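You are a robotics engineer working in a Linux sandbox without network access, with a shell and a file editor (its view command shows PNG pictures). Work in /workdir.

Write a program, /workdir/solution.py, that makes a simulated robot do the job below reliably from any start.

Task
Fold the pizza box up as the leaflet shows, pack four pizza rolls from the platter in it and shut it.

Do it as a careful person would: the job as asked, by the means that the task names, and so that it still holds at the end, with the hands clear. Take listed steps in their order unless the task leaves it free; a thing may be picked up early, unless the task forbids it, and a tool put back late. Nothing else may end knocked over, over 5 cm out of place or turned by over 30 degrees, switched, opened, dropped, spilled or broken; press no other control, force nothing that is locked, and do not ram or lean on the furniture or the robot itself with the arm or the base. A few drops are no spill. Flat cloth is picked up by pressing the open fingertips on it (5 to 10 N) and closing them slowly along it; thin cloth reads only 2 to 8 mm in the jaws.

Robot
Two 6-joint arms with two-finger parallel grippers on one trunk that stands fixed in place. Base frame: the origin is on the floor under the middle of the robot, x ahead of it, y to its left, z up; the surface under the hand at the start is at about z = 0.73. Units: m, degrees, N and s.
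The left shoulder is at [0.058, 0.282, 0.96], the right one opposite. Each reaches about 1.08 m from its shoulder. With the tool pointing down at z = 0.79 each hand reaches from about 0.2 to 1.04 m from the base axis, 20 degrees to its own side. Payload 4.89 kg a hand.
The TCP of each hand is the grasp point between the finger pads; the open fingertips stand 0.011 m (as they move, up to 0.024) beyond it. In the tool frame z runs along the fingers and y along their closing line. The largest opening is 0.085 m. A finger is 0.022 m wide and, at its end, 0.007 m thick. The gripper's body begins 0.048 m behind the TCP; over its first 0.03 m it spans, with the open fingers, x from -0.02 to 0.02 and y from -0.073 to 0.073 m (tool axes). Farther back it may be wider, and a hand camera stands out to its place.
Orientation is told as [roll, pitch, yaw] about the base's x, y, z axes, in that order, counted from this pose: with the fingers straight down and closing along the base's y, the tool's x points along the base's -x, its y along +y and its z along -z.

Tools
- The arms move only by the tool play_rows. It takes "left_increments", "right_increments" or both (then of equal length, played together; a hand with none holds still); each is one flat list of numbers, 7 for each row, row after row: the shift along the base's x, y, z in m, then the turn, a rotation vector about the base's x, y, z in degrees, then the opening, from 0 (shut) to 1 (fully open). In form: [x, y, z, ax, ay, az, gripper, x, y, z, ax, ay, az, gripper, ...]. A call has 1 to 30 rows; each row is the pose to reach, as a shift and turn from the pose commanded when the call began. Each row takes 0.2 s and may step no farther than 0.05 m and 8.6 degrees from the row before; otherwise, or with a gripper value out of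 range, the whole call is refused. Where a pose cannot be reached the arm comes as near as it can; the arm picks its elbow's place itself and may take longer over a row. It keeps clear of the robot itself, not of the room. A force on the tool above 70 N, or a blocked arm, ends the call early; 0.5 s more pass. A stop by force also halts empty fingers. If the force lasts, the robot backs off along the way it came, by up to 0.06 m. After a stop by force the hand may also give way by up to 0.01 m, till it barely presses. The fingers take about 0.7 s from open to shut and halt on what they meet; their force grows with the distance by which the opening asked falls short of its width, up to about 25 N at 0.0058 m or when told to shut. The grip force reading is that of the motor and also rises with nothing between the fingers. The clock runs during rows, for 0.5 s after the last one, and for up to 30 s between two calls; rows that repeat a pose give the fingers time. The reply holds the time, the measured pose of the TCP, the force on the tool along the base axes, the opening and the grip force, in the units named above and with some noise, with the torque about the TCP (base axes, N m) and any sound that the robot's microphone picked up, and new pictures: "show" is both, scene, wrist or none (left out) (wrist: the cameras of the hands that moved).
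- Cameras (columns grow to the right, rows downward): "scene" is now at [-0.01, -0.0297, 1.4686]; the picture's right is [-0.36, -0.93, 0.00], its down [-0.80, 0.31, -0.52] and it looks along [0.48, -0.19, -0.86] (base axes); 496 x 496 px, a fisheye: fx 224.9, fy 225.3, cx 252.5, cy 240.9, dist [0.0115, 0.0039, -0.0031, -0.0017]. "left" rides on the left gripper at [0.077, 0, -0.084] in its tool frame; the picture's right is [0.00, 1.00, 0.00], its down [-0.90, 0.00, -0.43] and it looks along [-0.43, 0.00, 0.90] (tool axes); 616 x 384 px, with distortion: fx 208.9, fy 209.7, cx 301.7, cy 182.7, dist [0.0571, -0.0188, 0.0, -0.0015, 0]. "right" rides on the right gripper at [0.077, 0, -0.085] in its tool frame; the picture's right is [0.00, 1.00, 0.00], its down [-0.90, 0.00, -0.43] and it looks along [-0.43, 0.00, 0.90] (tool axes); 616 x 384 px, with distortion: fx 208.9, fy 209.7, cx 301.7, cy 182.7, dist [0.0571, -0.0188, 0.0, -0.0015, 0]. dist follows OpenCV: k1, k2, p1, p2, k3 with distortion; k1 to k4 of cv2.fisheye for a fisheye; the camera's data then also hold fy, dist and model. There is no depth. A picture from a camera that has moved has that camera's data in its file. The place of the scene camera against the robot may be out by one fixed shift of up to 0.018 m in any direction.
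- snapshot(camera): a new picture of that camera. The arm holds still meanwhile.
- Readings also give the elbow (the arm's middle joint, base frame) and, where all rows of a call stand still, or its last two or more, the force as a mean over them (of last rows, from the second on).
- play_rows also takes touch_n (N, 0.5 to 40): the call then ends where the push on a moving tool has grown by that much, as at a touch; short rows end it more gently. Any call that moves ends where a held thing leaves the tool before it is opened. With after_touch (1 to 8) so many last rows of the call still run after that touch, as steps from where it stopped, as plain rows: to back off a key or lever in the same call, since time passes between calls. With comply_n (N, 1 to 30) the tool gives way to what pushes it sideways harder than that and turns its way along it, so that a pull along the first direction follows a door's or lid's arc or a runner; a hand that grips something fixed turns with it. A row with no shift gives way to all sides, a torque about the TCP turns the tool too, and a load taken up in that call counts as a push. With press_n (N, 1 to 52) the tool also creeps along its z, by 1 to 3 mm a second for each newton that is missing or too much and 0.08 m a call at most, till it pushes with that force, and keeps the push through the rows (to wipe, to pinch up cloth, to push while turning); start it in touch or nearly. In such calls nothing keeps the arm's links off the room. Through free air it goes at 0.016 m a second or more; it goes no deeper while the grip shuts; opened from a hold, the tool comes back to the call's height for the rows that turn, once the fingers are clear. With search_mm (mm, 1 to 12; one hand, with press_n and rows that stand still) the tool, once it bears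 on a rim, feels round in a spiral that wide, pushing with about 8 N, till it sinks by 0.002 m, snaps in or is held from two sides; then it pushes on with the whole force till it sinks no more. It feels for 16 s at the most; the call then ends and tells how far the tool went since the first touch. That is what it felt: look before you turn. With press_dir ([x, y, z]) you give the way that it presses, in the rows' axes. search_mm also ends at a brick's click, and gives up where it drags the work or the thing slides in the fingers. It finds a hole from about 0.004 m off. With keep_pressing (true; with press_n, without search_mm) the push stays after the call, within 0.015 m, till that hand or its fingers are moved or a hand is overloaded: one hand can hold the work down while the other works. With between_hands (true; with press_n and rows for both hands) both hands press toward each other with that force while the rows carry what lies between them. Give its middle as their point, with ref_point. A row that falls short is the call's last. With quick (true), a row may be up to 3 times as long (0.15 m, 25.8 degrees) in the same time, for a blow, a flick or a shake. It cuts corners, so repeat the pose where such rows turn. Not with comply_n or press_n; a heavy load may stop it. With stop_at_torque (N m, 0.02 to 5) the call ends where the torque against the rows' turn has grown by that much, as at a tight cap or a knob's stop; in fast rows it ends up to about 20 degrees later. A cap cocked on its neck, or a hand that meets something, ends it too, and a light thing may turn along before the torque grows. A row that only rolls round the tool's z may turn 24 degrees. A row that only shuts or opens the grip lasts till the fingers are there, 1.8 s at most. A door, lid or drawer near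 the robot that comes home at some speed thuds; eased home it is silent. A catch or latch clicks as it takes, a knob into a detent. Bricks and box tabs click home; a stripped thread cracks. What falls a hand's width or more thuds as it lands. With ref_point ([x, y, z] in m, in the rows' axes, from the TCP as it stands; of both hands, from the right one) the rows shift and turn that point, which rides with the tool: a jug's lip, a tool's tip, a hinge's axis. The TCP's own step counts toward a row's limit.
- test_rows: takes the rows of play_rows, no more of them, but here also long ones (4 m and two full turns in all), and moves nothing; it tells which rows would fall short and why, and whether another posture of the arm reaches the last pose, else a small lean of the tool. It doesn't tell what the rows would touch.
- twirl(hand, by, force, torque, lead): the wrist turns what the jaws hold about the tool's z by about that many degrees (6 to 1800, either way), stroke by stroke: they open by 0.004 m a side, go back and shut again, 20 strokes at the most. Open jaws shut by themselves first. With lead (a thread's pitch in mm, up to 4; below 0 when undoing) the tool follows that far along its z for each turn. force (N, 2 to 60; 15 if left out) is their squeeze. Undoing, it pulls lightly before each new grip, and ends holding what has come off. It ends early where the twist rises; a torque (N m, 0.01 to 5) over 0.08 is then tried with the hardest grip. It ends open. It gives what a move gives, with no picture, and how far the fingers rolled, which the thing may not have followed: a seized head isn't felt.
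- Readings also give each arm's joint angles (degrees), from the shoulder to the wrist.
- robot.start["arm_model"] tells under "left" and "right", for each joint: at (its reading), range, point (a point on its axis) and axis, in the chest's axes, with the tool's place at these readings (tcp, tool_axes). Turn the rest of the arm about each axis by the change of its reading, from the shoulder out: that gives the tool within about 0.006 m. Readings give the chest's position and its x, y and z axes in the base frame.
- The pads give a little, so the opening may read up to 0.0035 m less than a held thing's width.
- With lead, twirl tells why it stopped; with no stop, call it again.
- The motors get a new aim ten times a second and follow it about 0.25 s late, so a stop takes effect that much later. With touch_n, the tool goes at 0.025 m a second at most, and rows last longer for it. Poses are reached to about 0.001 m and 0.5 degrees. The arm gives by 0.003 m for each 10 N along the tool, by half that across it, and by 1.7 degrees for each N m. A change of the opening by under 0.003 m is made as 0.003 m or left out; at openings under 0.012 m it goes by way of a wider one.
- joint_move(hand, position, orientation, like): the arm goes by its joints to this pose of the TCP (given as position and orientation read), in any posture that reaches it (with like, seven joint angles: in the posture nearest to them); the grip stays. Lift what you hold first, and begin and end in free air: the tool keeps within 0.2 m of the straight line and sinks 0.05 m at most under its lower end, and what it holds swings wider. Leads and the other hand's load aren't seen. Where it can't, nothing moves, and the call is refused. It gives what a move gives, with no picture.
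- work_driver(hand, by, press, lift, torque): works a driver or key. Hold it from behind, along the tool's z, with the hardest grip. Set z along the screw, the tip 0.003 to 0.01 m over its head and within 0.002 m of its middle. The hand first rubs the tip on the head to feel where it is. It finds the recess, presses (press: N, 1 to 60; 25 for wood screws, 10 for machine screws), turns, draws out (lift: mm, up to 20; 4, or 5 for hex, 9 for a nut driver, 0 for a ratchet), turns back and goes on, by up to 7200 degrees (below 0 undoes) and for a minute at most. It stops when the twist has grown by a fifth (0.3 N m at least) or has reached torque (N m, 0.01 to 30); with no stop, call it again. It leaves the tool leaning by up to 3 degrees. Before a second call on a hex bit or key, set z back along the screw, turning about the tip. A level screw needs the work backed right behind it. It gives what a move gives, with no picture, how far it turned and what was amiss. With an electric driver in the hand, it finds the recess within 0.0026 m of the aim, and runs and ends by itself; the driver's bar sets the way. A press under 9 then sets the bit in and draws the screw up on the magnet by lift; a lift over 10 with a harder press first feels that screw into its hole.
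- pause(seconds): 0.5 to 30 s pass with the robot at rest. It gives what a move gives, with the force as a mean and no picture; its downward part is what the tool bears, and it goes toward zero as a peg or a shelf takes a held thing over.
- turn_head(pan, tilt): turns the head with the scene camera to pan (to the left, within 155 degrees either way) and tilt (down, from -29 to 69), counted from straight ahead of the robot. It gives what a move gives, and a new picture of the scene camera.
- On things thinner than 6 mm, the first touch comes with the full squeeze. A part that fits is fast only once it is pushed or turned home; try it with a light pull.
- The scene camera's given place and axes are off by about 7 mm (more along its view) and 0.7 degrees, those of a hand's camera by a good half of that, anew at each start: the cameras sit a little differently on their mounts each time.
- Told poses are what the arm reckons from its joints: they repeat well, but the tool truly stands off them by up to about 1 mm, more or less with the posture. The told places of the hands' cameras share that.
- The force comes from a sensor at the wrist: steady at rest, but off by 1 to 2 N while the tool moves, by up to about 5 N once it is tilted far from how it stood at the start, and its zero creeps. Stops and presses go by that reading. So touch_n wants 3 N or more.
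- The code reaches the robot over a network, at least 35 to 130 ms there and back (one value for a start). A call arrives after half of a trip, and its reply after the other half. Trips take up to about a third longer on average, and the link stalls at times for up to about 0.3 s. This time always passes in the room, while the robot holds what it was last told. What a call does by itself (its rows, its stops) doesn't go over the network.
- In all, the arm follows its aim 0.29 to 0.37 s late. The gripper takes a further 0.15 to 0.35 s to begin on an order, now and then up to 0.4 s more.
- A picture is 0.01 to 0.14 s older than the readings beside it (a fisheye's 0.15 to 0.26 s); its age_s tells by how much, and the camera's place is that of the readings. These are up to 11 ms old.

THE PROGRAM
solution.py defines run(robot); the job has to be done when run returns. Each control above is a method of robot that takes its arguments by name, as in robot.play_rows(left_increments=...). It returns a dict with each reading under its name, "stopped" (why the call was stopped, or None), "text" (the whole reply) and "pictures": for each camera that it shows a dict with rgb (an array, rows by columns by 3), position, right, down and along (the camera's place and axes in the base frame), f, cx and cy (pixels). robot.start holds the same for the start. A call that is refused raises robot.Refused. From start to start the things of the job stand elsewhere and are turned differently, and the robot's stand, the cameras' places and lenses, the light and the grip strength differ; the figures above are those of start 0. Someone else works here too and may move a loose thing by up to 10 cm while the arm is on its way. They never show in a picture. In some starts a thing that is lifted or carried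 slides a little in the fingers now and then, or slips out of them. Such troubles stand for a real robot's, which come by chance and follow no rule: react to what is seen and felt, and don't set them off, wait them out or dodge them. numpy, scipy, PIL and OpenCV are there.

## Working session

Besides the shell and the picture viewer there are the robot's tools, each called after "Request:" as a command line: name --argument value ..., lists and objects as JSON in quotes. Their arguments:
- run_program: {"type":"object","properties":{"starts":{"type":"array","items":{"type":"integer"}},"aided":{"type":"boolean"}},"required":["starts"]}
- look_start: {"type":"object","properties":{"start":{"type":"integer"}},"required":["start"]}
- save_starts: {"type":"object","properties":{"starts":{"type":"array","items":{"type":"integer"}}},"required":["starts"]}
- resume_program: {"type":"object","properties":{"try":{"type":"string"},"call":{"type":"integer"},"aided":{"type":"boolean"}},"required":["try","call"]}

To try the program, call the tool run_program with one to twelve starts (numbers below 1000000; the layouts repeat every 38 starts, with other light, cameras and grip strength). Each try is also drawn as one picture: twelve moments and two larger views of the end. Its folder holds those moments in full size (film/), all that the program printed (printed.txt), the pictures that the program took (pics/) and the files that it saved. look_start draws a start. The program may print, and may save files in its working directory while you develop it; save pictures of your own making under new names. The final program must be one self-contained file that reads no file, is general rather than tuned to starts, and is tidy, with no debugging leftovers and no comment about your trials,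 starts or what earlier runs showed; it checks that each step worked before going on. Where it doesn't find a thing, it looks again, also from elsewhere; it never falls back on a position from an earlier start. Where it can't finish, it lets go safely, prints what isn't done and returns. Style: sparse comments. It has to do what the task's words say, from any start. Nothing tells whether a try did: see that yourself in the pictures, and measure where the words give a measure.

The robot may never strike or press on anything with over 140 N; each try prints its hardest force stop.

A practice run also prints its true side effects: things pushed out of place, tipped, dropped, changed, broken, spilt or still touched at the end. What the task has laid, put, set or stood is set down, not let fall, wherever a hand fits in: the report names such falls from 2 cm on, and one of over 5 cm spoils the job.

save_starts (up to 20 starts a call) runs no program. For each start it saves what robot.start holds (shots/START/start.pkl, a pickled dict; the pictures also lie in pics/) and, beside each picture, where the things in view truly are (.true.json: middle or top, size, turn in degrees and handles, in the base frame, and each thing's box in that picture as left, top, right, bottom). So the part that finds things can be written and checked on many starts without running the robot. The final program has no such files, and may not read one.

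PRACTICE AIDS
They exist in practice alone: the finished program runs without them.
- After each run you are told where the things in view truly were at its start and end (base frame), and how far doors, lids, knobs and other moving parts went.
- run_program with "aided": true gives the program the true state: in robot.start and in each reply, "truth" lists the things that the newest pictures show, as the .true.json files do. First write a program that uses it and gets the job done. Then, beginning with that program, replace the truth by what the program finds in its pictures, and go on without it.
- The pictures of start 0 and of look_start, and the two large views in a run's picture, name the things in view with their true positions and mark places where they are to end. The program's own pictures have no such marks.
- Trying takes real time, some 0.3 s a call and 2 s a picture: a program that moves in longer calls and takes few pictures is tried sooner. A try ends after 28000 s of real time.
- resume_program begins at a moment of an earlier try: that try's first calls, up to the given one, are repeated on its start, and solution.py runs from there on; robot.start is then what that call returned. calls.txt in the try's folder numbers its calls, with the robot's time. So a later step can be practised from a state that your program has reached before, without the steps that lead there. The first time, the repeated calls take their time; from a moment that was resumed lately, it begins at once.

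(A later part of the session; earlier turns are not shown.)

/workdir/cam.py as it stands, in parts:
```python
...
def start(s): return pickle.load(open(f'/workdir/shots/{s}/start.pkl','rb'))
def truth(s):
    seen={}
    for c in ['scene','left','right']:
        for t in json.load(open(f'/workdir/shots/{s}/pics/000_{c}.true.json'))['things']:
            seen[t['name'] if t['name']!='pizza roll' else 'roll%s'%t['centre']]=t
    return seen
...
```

View /workdir/tmp/a.png

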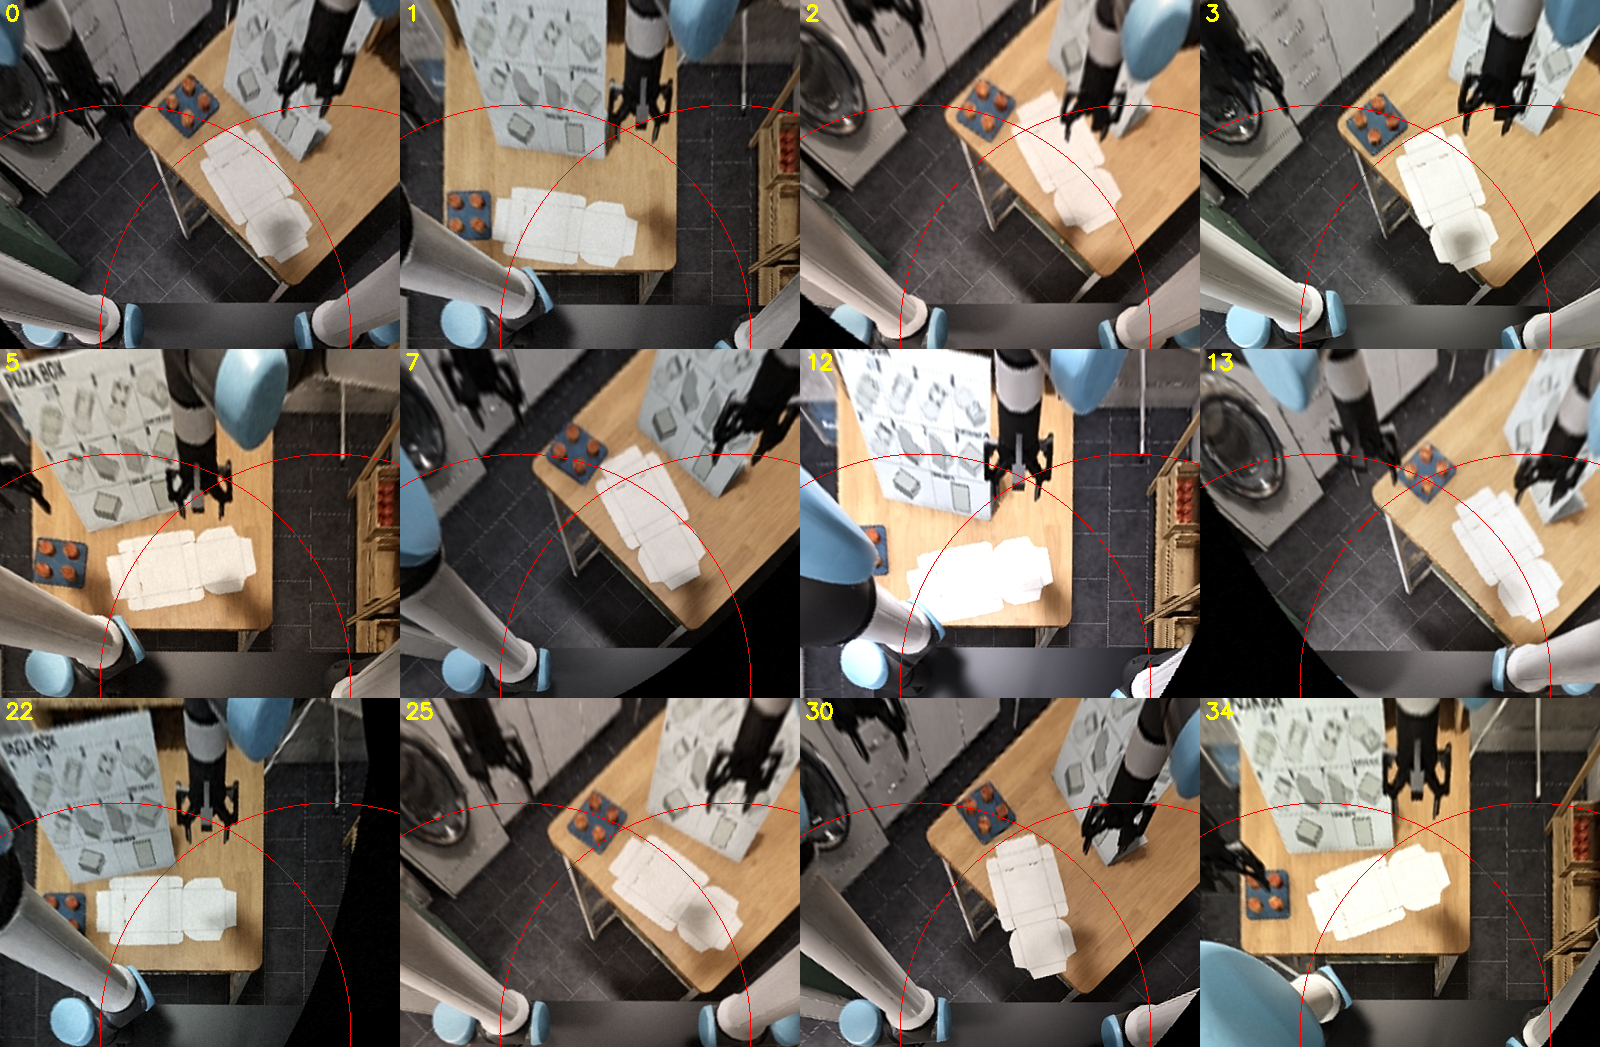

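```bash
cd /workdir
python3 - <<'E'
from cam import *
p=start(25); am=p['arm_model']
import pprint
for h in ('left','right'):
    print(h,{k:v for k,v in am[h].items() if k!='joints'} if isinstance(am[h],dict) else None)
    for j in am[h]['joints']: print('  ',j)
print([k for k in p])
print({k:v for k,v in p['pictures']['left'].items() if k!='rgb'})
print(sorted(set(truth(s)['pizza box']['centre'][2] for s in range(38))))
T=truth(22)
for n,t in T.items():
    if n.startswith('pizza box'): print(n,t.get('size'),t.get('yaw'))
print(set(tuple(np.round(start(s)['chest position'],3)) for s in range(38)))
print([ (np.round(start(s)['left_position'],2).tolist(),np.round(start(s)['right_position'],2).tolist()) for s in (0,1,5,12,18,31)])
E
```

```text
left {'at': [-0.02, 14.16, 0.0, 95.51, 109.73, 90.01, -0.05], 'range': [[-170.0, 170.0], [-95.0, 112.0], [0.0, 0.0], [2.0, 164.0], [-66.0, 273.0], [-170.0, 170.0], [-175.0, 175.0]], 'point': [[0.06, 0.42, 0.0], [0.06, 0.282, 0.0], [0.06, 0.282, 0.0], [0.164, 0.413, 0.4121], [0.5331, 0.4131, 0.2801], [0.5331, 0.2861, 0.2801], [0.6332, 0.2862, 0.1802]], 'axis': [[0.0, 0.0, -1.0], [-0.0003, 1.0, 0.0], [0.0, 0.0, 0.0], [-0.0003, 1.0, 0.0], [0.0003, -1.0, 0.0], [1.0, 0.0003, 0.0011], [-0.0011, -0.0001, 1.0]], 'slides': [False, False, False, False, False, False, False], 'tcp': [0.6334, 0.2862, 0.0382], 'tool_axes': [[-1.0, 0.0005, -0.0011], [0.0005, 1.0, 0.0001], [0.0011, 0.0001, -1.0]]}Traceback (most recent call last):
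  File "<stdin>", line 6, in <module>
KeyError: 'joints'
```

```bash
cd /workdir && ls -la . tmp runs | head -120
```

```text
.:
total 76
drwxr-xr-x  7 agent agent  4096 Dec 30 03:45 .
drwxr-xr-x 22 root  root   4096 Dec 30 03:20 ..
-rw-r--r--  1 agent agent  1585 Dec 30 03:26 cam.py
-rw-r--r--  1 agent agent  4293 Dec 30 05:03 exp1.py
-rw-r--r--  1 agent agent  5598 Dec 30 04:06 lib0.py
drwxr-xr-x  2 agent agent  4096 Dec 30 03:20 pics
drwxr-xr-x 32 agent agent  4096 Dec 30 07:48 runs
-rw-r--r--  1 agent agent  1055 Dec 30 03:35 sheet.py
drwxr-xr-x 40 agent agent  4096 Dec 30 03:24 shots
-rw-r--r--  1 agent agent 12663 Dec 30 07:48 solution.py
drwxr-xr-x  3 agent agent  4096 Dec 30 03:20 start0
drwxr-xr-x  2 agent agent  4096 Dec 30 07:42 tmp

runs:
total 128
drwxr-xr-x 32 agent agent 4096 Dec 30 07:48 .
drwxr-xr-x  7 agent agent 4096 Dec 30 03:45 ..
drwxr-xr-x  4 agent agent 4096 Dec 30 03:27 003_start1
drwxr-xr-x  4 agent agent 4096 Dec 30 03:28 004_start1
drwxr-xr-x  4 agent agent 4096 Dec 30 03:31 005_start1
drwxr-xr-x  4 agent agent 4096 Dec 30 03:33 006_start25
drwxr-xr-x  4 agent agent 4096 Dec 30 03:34 007_start25
drwxr-xr-x  4 agent agent 4096 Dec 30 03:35 008_start25
drwxr-xr-x  4 agent agent 4096 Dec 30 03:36 009_start25
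drwxr-xr-x  4 agent agent 4096 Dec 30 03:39 010_start25
drwxr-xr-x  4 agent agent 4096 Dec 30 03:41 011_start25
drwxr-xr-x  4 agent agent 4096 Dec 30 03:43 012_start25
drwxr-xr-x  4 agent agent 4096 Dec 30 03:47 013_start25
drwxr-xr-x  4 agent agent 4096 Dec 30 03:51 014_start25
drwxr-xr-x  4 agent agent 4096 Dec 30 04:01 015_start25
drwxr-xr-x  4 agent agent 4096 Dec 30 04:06 016_start25
drwxr-xr-x  4 agent agent 4096 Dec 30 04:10 017_start25
drwxr-xr-x  4 agent agent 4096 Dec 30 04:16 018_start25
drwxr-xr-x  4 agent agent 4096 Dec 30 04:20 019_start25
drwxr-xr-x  4 agent agent 4096 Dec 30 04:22 020_start25
drwxr-xr-x  4 agent agent 4096 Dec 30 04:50 021_start25
drwxr-xr-x  4 agent agent 4096 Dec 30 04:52 022_start25
drwxr-xr-x  4 agent agent 4096 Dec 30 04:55 023_start25
drwxr-xr-x  4 agent agent 4096 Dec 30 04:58 024_start25
drwxr-xr-x  4 agent agent 4096 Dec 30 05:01 025_start25
drwxr-xr-x  4 agent agent 4096 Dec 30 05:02 026_start25
drwxr-xr-x  4 agent agent 4096 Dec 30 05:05 027_start25
drwxr-xr-x  4 agent agent 4096 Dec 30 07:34 028_start25
drwxr-xr-x  4 agent agent 4096 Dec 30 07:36 029_start25
drwxr-xr-x  4 agent agent 4096 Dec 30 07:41 030_start25
drwxr-xr-x  4 agent agent 4096 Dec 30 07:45 031_start25
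drwxr-xr-x  4 agent agent 4096 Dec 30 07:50 032_start25

tmp:
total 3832
drwxr-xr-x 2 agent agent    4096 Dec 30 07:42 .
drwxr-xr-x 7 agent agent    4096 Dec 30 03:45 ..
-rw-r--r-- 1 agent agent 2449688 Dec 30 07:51 a.png
-rw-r--r-- 1 agent agent 1433799 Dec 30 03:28 b.png
-rw-r--r-- 1 agent agent    9407 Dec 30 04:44 exp020.py
-rw-r--r-- 1 agent agent   11753 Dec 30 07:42 exp030.py
```

```bash
cd /workdir && cat lib0.py && cat exp1.py && cat cam.py && cat sheet.py
```

```text
import numpy as np, cv2
from scipy.spatial.transform import Rotation as Rot, Slerp
np.set_printoptions(precision=4,suppress=True,linewidth=200)
R0=np.diag([-1.,1.,-1.])
def rpy(o): return Rot.from_euler('xyz',o,degrees=True).as_matrix()@R0
def rot(axis,deg): return Rot.from_euler(axis,deg,degrees=True).as_matrix()
def torpy(R): return Rot.from_matrix(R@R0).as_euler('xyz',degrees=True)
def ext(gap): return np.sqrt(0.0567**2-(0.037-(0.085-gap)/2)**2)-0.0325
L,Rr='left','right'
SH={'back wall':'BW','left back ear':'LBE','right back ear':'RBE','left front ear':'LFE','right front ear':'RFE','lid':'LID','left lid wing':'LW','right lid wing':'RW','left side':'LS','right side':'RS','lid flap':'FL','inner wall':'IW','wall top':'WT','front wall':'FW'}
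class Bot:
    def __init__(s,robot):
        s.r=robot; s.last=robot.start; s.p={}; s.R={}; s.g={}; s.n=0
        for h in (L,Rr):
            s.sync(h); s.g[h]=min(0.085,s.last[h+'_finger_gap'])
        s.B=np.eye(3); s.o=np.zeros(3); s.truth=s.last.get('truth')
    def frame(s,x,y,yaw):
        s.B=rot('z',yaw); s.o=np.array([x,y,0.73])
    def frame_truth(s,cam=None):
        if cam: s.rep('look',cam=cam)
        elif s.last.get('pictures') and s.last.get('truth'): s.truth=s.last['truth']
        T={x['name']:x for x in s.truth}; b=T['pizza box']; yaw=b['yaw']
        K={'back wall':(0,.0915),'front wall':(0,-.0915),'left side':(-.0865,0),'right side':(.0865,0)}
        A=[(0,0)];Bq=[b['centre'][:2]]
        for k,v in K.items():
            if 'pizza box '+k in T: A.append(v); Bq.append(T['pizza box '+k]['pivot'][:2])
        A=np.array(A,float);Bq=np.array(Bq)
        if len(A)>2:
            a=(A-A.mean(0))@[1,1j]; c=(Bq-Bq.mean(0))@[1,1j]; y2=np.degrees(np.angle((c*a.conj()).sum()))
            yaw+=np.clip((y2-yaw+180)%360-180,-.5,.5)
        o=(Bq-A@rot('z',yaw)[:2,:2].T).mean(0); s.frame(o[0],o[1],yaw)
    def wait(s,t): s.last=s.r.pause(seconds=t); s.n+=1
    def sync(s,h):
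        s.p[h]=np.array(s.last[h+'_position'],float); s.R[h]=rpy(s.last[h+'_orientation'])
    def P(s,pt,R,gap,y=0,x=0,z=0):
        """tool pose (base frame) that puts the fingertip point (x,y,ext+z) at pt (box frame)"""
        Rw=s.B@R
        return (s.o+s.B@np.array(pt,float)-Rw@np.array([x,y,ext(gap)+z]),Rw,gap)
    def rows(s,h,poses,v,w):
        out=[]; p,R=s.p[h],s.R[h]
        for q,Q,g in poses:
            rv=Rot.from_matrix(Q@R.T).as_rotvec(degrees=True)
            n=int(max(1,np.ceil(np.linalg.norm(q-p)/v-1e-6),np.ceil(np.linalg.norm(rv)/w-1e-6)))
            for i in range(1,n+1): out.append((p+(q-p)*i/n,Rot.from_rotvec(rv*i/n,degrees=True).as_matrix()@R,g))
            p,R=q,Q
        return out
    def go(s,left=None,right=None,v=0.045,w=8,show=None,hold=0,**kw):
        T={h:s.rows(h,[x] if isinstance(x,tuple) else x,v,w) for h,x in ((L,left),(Rr,right)) if x is not None}
        n=max(len(t) for t in T.values())+hold
        for t in T.values(): t+=[t[-1]]*(n-len(t))
        j=0
        while j<n:
            a={}
            for h,t in T.items():
                a[h+'_increments']=[float(x) for p,R,g in t[j:j+30] for x in (*(p-s.p[h]),*Rot.from_matrix(R@s.R[h].T).as_rotvec(degrees=True),min(1,g/0.085))]
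            if show and j+30>=n: a['show']=show
            s.last=s.r.play_rows(**a,**kw); s.n+=1
            for h,t in T.items(): s.p[h],s.R[h],s.g[h]=t[j:j+30][-1]
            st=s.last['stopped']
            for l in s.last['text'].split('\n'):
                if 'out of reach' in l or 'short by' in l:
                    print('  ',l[:200]); s.sync(l.split()[0] if l.split()[0] in T else list(T)[0])
            if st:
                for h in T: s.sync(h)
                if 'held thing' in st:
                    k=j+int(st.split('row ')[1].split()[0])
                    if k<n:
                        T={h:s.rows(h,t[k:],v,w) for h,t in T.items()}; n=max(len(t) for t in T.values()); j=0
                        for t in T.values(): t+=[t[-1]]*(n-len(t))
                        continue
                print('  STOP',st[:90]); break
            j+=30
        for l in s.last['text'].split('\n'):
            if 'sound' in l or 'heard' in l or 'click' in l: print('  ',l)
        return s.last
    def up(s,h,d): return (s.p[h]+[0,0,d],s.R[h],s.g[h])
    def grip(s,h,g): return (s.p[h],s.R[h],g)
    def tip(s,h):
        R=rpy(s.last[h+'_orientation']); return s.B.T@(np.array(s.last[h+'_position'])+R[:,2]*ext(s.last[h+'_finger_gap'])-s.o)
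    def F(s,h): return s.B.T@np.array(s.last[h+'_wrist_force'])
    def rep(s,tag='',cam=None,only=None):
        t=None
        if cam:
            t=s.truth=s.r.snapshot(camera=cam).get('truth'); s.n+=1
        elif s.last.get('pictures'): t=s.truth=s.last.get('truth')
        a=''
        for x in t or []:
            n=x['name'][10:]
            if n in SH and abs(x['now'])>=1 and (not only or SH[n] in only): a+=' %s=%.0f'%(SH[n],x['now'])
            if x['name']=='pizza box':
                d=s.B.T@(np.array(x['centre'])-s.o)*1000
                a=' box(%.0f %.0f %.0f yaw%.0f tilt%s)'%(d[0],d[1],d[2],(x['yaw']-np.degrees(np.arctan2(s.B[1,0],s.B[0,0]))+180)%360-180,x.get('tilt'))+a
        f=lambda v:'('+' '.join('%.1f'%x for x in v)+')'
        print('#%d %s t%.0f L%s F%s g%.1f R%s F%s g%.1f%s'%(s.n,tag,s.last['t'],f(s.tip(L)*1000),f(s.F(L)),s.last['left_finger_gap']*1000,f(s.tip(Rr)*1000),f(s.F(Rr)),s.last['right_finger_gap']*1000,a))
def O(yaw,rx=0,ry=0):
    """box-frame tool orientation: camera toward box direction yaw, then turned about box x and y"""
    return rot('y',ry)@rot('x',rx)@rot('z',yaw+180)@R0
def S(t): return np.sin(np.radians(t))
def C(t): return np.cos(np.radians(t))
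def hinged(b,hinge,out,along,R0_,lean,u,z,g,pad=1):
    """pose at u outward of the hinge and height z; tool leaning outward by lean; pad=1 outer pad tip, -1 inner pad tip, 0 middle"""
    o=np.array([C(out),S(out),0]); ax=np.cross([0,0,1],o)
    R=Rot.from_rotvec(ax*lean,degrees=True).as_matrix()@R0_
    s=np.sign(R0_[:,1]@o)
    return b.P(o*(hinge+u)+ax*along+[0,0,z],R,g,y=pad*s*g/2)
def hold(b,h,pt,R,g=0.05,d=0.008):
    b.go(**{h:[b.P([pt[0],pt[1],0.10],R,g),b.P([pt[0],pt[1],0.015],R,g)]+[b.P([pt[0],pt[1],z],R,g) for z in np.linspace(0.011,-d,5)]})
def away(b,h,y):
    b.go(**{h:[b.up(h,0.11),(b.p[h]+[0,0,0.13]+b.B@[0,y,0],b.R[h],b.g[h])]})
def lift(b,h,hinge,out,along,R,Ln,top=50,push=0.007,g=0.05,k=0.5):
    f=lambda lean,u,z:hinged(b,hinge,out,along,R,lean,u,z,g)
    r=Ln-push
    b.go(**{h:[f(4,Ln+0.007,0.11),f(4,Ln+0.007,0.008),f(4,Ln+0.007,0.004),f(4,Ln+0.007,0.0002),f(4,Ln+0.007,0.0002)]+[f(4,u,0.0002) for u in np.linspace(Ln+0.005,r,6)]},hold=1); b.rep('in')
    b.go(**{h:[f(4+t*k,r*C(t),0.0002+(r+0.002)*S(t)) for t in range(5,top+1,5)]},hold=2,show='wrist'); b.rep('lifted')
def side(b,h,out,al,R,T):
    lift(b,h,0.0865,out,al,R,0.051)
    f=lambda lean,u,z:hinged(b,0.0865,out,al,R,lean,u,z,0.05)
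    on=lambda t,lean,rho=0.036:f(lean,rho*C(t)+0.0015*S(t),0.0015+rho*S(t)-0.0015*C(t))
    b.go(**{h:[f(29,0.06,0.036),f(30,0.056,0.006)]+[on(t,max(5,min(35,90-t))) for t in np.linspace(20,T,14)]},v=0.015,hold=2,show='wrist'); b.rep('over')
    b.wait(4)
    b.go(**{h:[on(t,5) for t in np.linspace(T,80,5)]+[f(5,0.02,0.04),f(5,0.02,0.11)]},v=0.03,show='wrist'); b.rep('rest')
def ear(b,h,sx,sy,R,E):
    s=np.sign(R[0,1])*sx
    def f(u,v,z,g):
        # inner finger's pad at u inward of the side's hinge, its box-ward edge at v from the ear's hinge toward the middle
        return b.P([sx*(0.0865-u),sy*(0.088-v+0.011),z],R,g,y=-s*g/2)
    rho=0.04; z=0.022; g=0.07
    path=[f(-0.03,-0.03,0.11,g),f(-0.03,-0.03,z,g)]
    for e in range(0,91,15): path.append(f(rho*S(e)-0.004-0.011*C(e),-rho*C(e)-0.0015*S(e),z,g))
    for e in (105,120,130): path.append(f(rho*S(e),-rho*C(e)-0.0015,z,g))
    b.go(**{h:path},hold=1,show='wrist'); b.rep('ear130')
    v=0.036; u=v*np.tan(np.radians(180-E))+0.0015/C(180-E)
    b.go(**{h:[f(u+0.004,v-0.003,z,0.05),f(u,v,z,u+0.0025)]},hold=4,show='wrist'); b.rep('squeezed')
    b.wait(3)
    b.go(**{h:[f(u+0.003,v-0.003,z,0.06)]*3+[f(0.04,0.008,z,g),f(0.043,-0.012,z,g),f(0.043,-0.012,0.11,g)]},show='wrist'); b.rep('rest')
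def front_up(b,h,R):
    lift(b,h,0.0915,-90,0,R,0.108,top=40,push=0.005)
    f=lambda lean,u,z:hinged(b,0.0915,-90,0,R,lean,u,z,0.05)
    b.go(**{h:[f(24,0.12,0.06),f(24,0.12,0.02)]},v=0.02,hold=1,show='wrist'); b.rep('released')
def fold(b,h,H,out,al,R,Ln,T,K=None,wait=3):
    lift(b,h,H,out,al,R,Ln)
    f=lambda lean,u,z:hinged(b,H,out,al,R,lean,u,z,0.05)
    on=lambda t,lean,rho=Ln-0.012:f(lean,rho*C(t)+0.0015*S(t),0.0015+rho*S(t)-0.0015*C(t))
    b.go(**{h:[f(29,Ln+0.009,0.03),f(30,Ln+0.005,0.005)]+[on(t,max(5,min(35,90-t))) for t in np.linspace(20,T,14)]},v=0.015,hold=2,show='wrist'); b.rep('over',only=K)
    if wait: b.wait(wait)
    b.go(**{h:[on(t,5) for t in np.linspace(T,T*0.55,5)]+[f(5,0.035,0.035),f(5,0.035,0.11)]},v=0.03,show='wrist'); b.rep('rest',only=K)
def lidpt(beta,s,x,n):
    """point s along the shut-ward lid, x across, n above its outer face; lid open by beta"""
    n+=0.0015
    return np.array([x,0.0915-s*C(beta)+n*S(beta),0.0527+s*S(beta)+n*C(beta)])
def press(b,h,pt,R,n,g=0.05,top=0.10):
    b.go(**{h:[b.P([pt[0],pt[1],top],R,g),b.P([pt[0],pt[1],0.02],R,g),b.P([pt[0],pt[1],0.011],R,g)]})
    b.go(**{h:[b.grip(h,g)]*3},press_n=n,press_dir=[0,0,-1],keep_pressing=True); b.rep('press'); print(b.last['text'][:300])
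def unpress(b,h,d=0.1):
    b.sync(h); b.go(**{h:b.up(h,0.03)}); b.sync(h); b.go(**{h:b.up(h,d-0.03)})
def corner(b,sx,cam,pt,gam,lam=30,g=0.05):
    """inner pad's front tip corner at pt"""
    R=rot('x',-gam)@rot('y',sx*lam)@O(cam)
    sy=np.sign(O(cam)[0,1])*sx
    return b.P(pt,R,g,y=-sy*g/2,x=0.011*np.sign(-O(cam)[1,0]))
def wing(b,sx,cam,beta,e,n=0,s=0.14,fw=0):
    return corner(b,sx,cam,lidpt(beta,s,sx*(0.0835+e-0.05*C(30)),n)-[0,fw,0],min(beta*0.6,55))
import numpy as np, cv2, pickle, json
def project(p, P):
    P=np.atleast_2d(P)-np.array(p['position'])
    X=np.stack([P@np.array(p['right']),P@np.array(p['down']),P@np.array(p['along'])],-1)
    d=np.array(p['dist'])
    if p['model']=='fisheye':
        r=np.hypot(X[...,0],X[...,1])+1e-12; th=np.arctan2(r,X[...,2])
        t=th*(1+d[0]*th**2+d[1]*th**4+d[2]*th**6+d[3]*th**8)
        x=X[...,0]*t/r; y=X[...,1]*t/r
    else:
        z=np.maximum(X[...,2],1e-6); a=X[...,0]/z; b=X[...,1]/z; r2=np.minimum(a*a+b*b,4.0)
        k=1+d[0]*r2+d[1]*r2**2+d[4]*r2**3
        x=a*k+2*d[2]*a*b+d[3]*(r2+2*a*a); y=b*k+d[2]*(r2+2*b*b)+2*d[3]*a*b
    return np.stack([p['cx']+p['f']*x,p['cy']+p['fy']*y],-1)
def ortho(p,c,yaw,w,h,res,z=0.733):
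    a=np.radians(yaw); u=np.array([np.cos(a),np.sin(a),0]); v=np.array([-np.sin(a),np.cos(a),0])
    X,Y=np.meshgrid((np.arange(int(w/res))-int(w/res)/2)*res,-(np.arange(int(h/res))-int(h/res)/2)*res)
    P=np.array([c[0],c[1],z])+X[...,None]*u+Y[...,None]*v
    q=project(p,P).astype(np.float32)
    return cv2.remap(p['rgb'],q[...,0],q[...,1],cv2.INTER_CUBIC)
def start(s): return pickle.load(open(f'/workdir/shots/{s}/start.pkl','rb'))
def truth(s):
    seen={}
    for c in ['scene','left','right']:
        for t in json.load(open(f'/workdir/shots/{s}/pics/000_{c}.true.json'))['things']:
            seen[t['name'] if t['name']!='pizza roll' else 'roll%s'%t['centre']]=t
    return seen
def load(path):
    from PIL import Image
    p=json.load(open(path.replace('.png','.json'))); p['rgb']=np.array(Image.open(path).convert('RGB')); return p
import sys,glob
from PIL import Image, ImageDraw
# sheet.py run pattern [cols] [scale] [from] [to] [crop]
run=sorted(glob.glob('runs/*'))[-1] if sys.argv[1]=='last' else glob.glob('runs/%s*'%sys.argv[1])[0]
f=sorted(sum([glob.glob(run+'/pics/*%s.png'%p) for p in sys.argv[2].split(',')],[]))
f=[x for x in f if '/000_' not in x]
cols=int(sys.argv[3]) if len(sys.argv)>3 else 3; sc=float(sys.argv[4]) if len(sys.argv)>4 else 1
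if len(sys.argv)>6: f=f[int(sys.argv[5]):(None if sys.argv[6]=='e' else int(sys.argv[6]))]
ims=[]
for x in f:
    m=Image.open(x).convert('RGB')
    if 'scene' not in x: m=m.rotate(180)
    if len(sys.argv)>7: m=m.crop(tuple(map(int,sys.argv[7].split(','))))
    m=m.resize((int(m.width*sc),int(m.height*sc)),Image.LANCZOS); ImageDraw.Draw(m).text((3,3),x.split('/')[-1],fill=(255,255,0)); ims.append(m)
w=max(m.width for m in ims); h=max(m.height for m in ims)
W=Image.new('RGB',(w*cols,h*((len(ims)+cols-1)//cols)))
for i,m in enumerate(ims): W.paste(m,(w*(i%cols),h*(i//cols)))
W.save('tmp/a.png'); print(run,len(ims),W.size)
```

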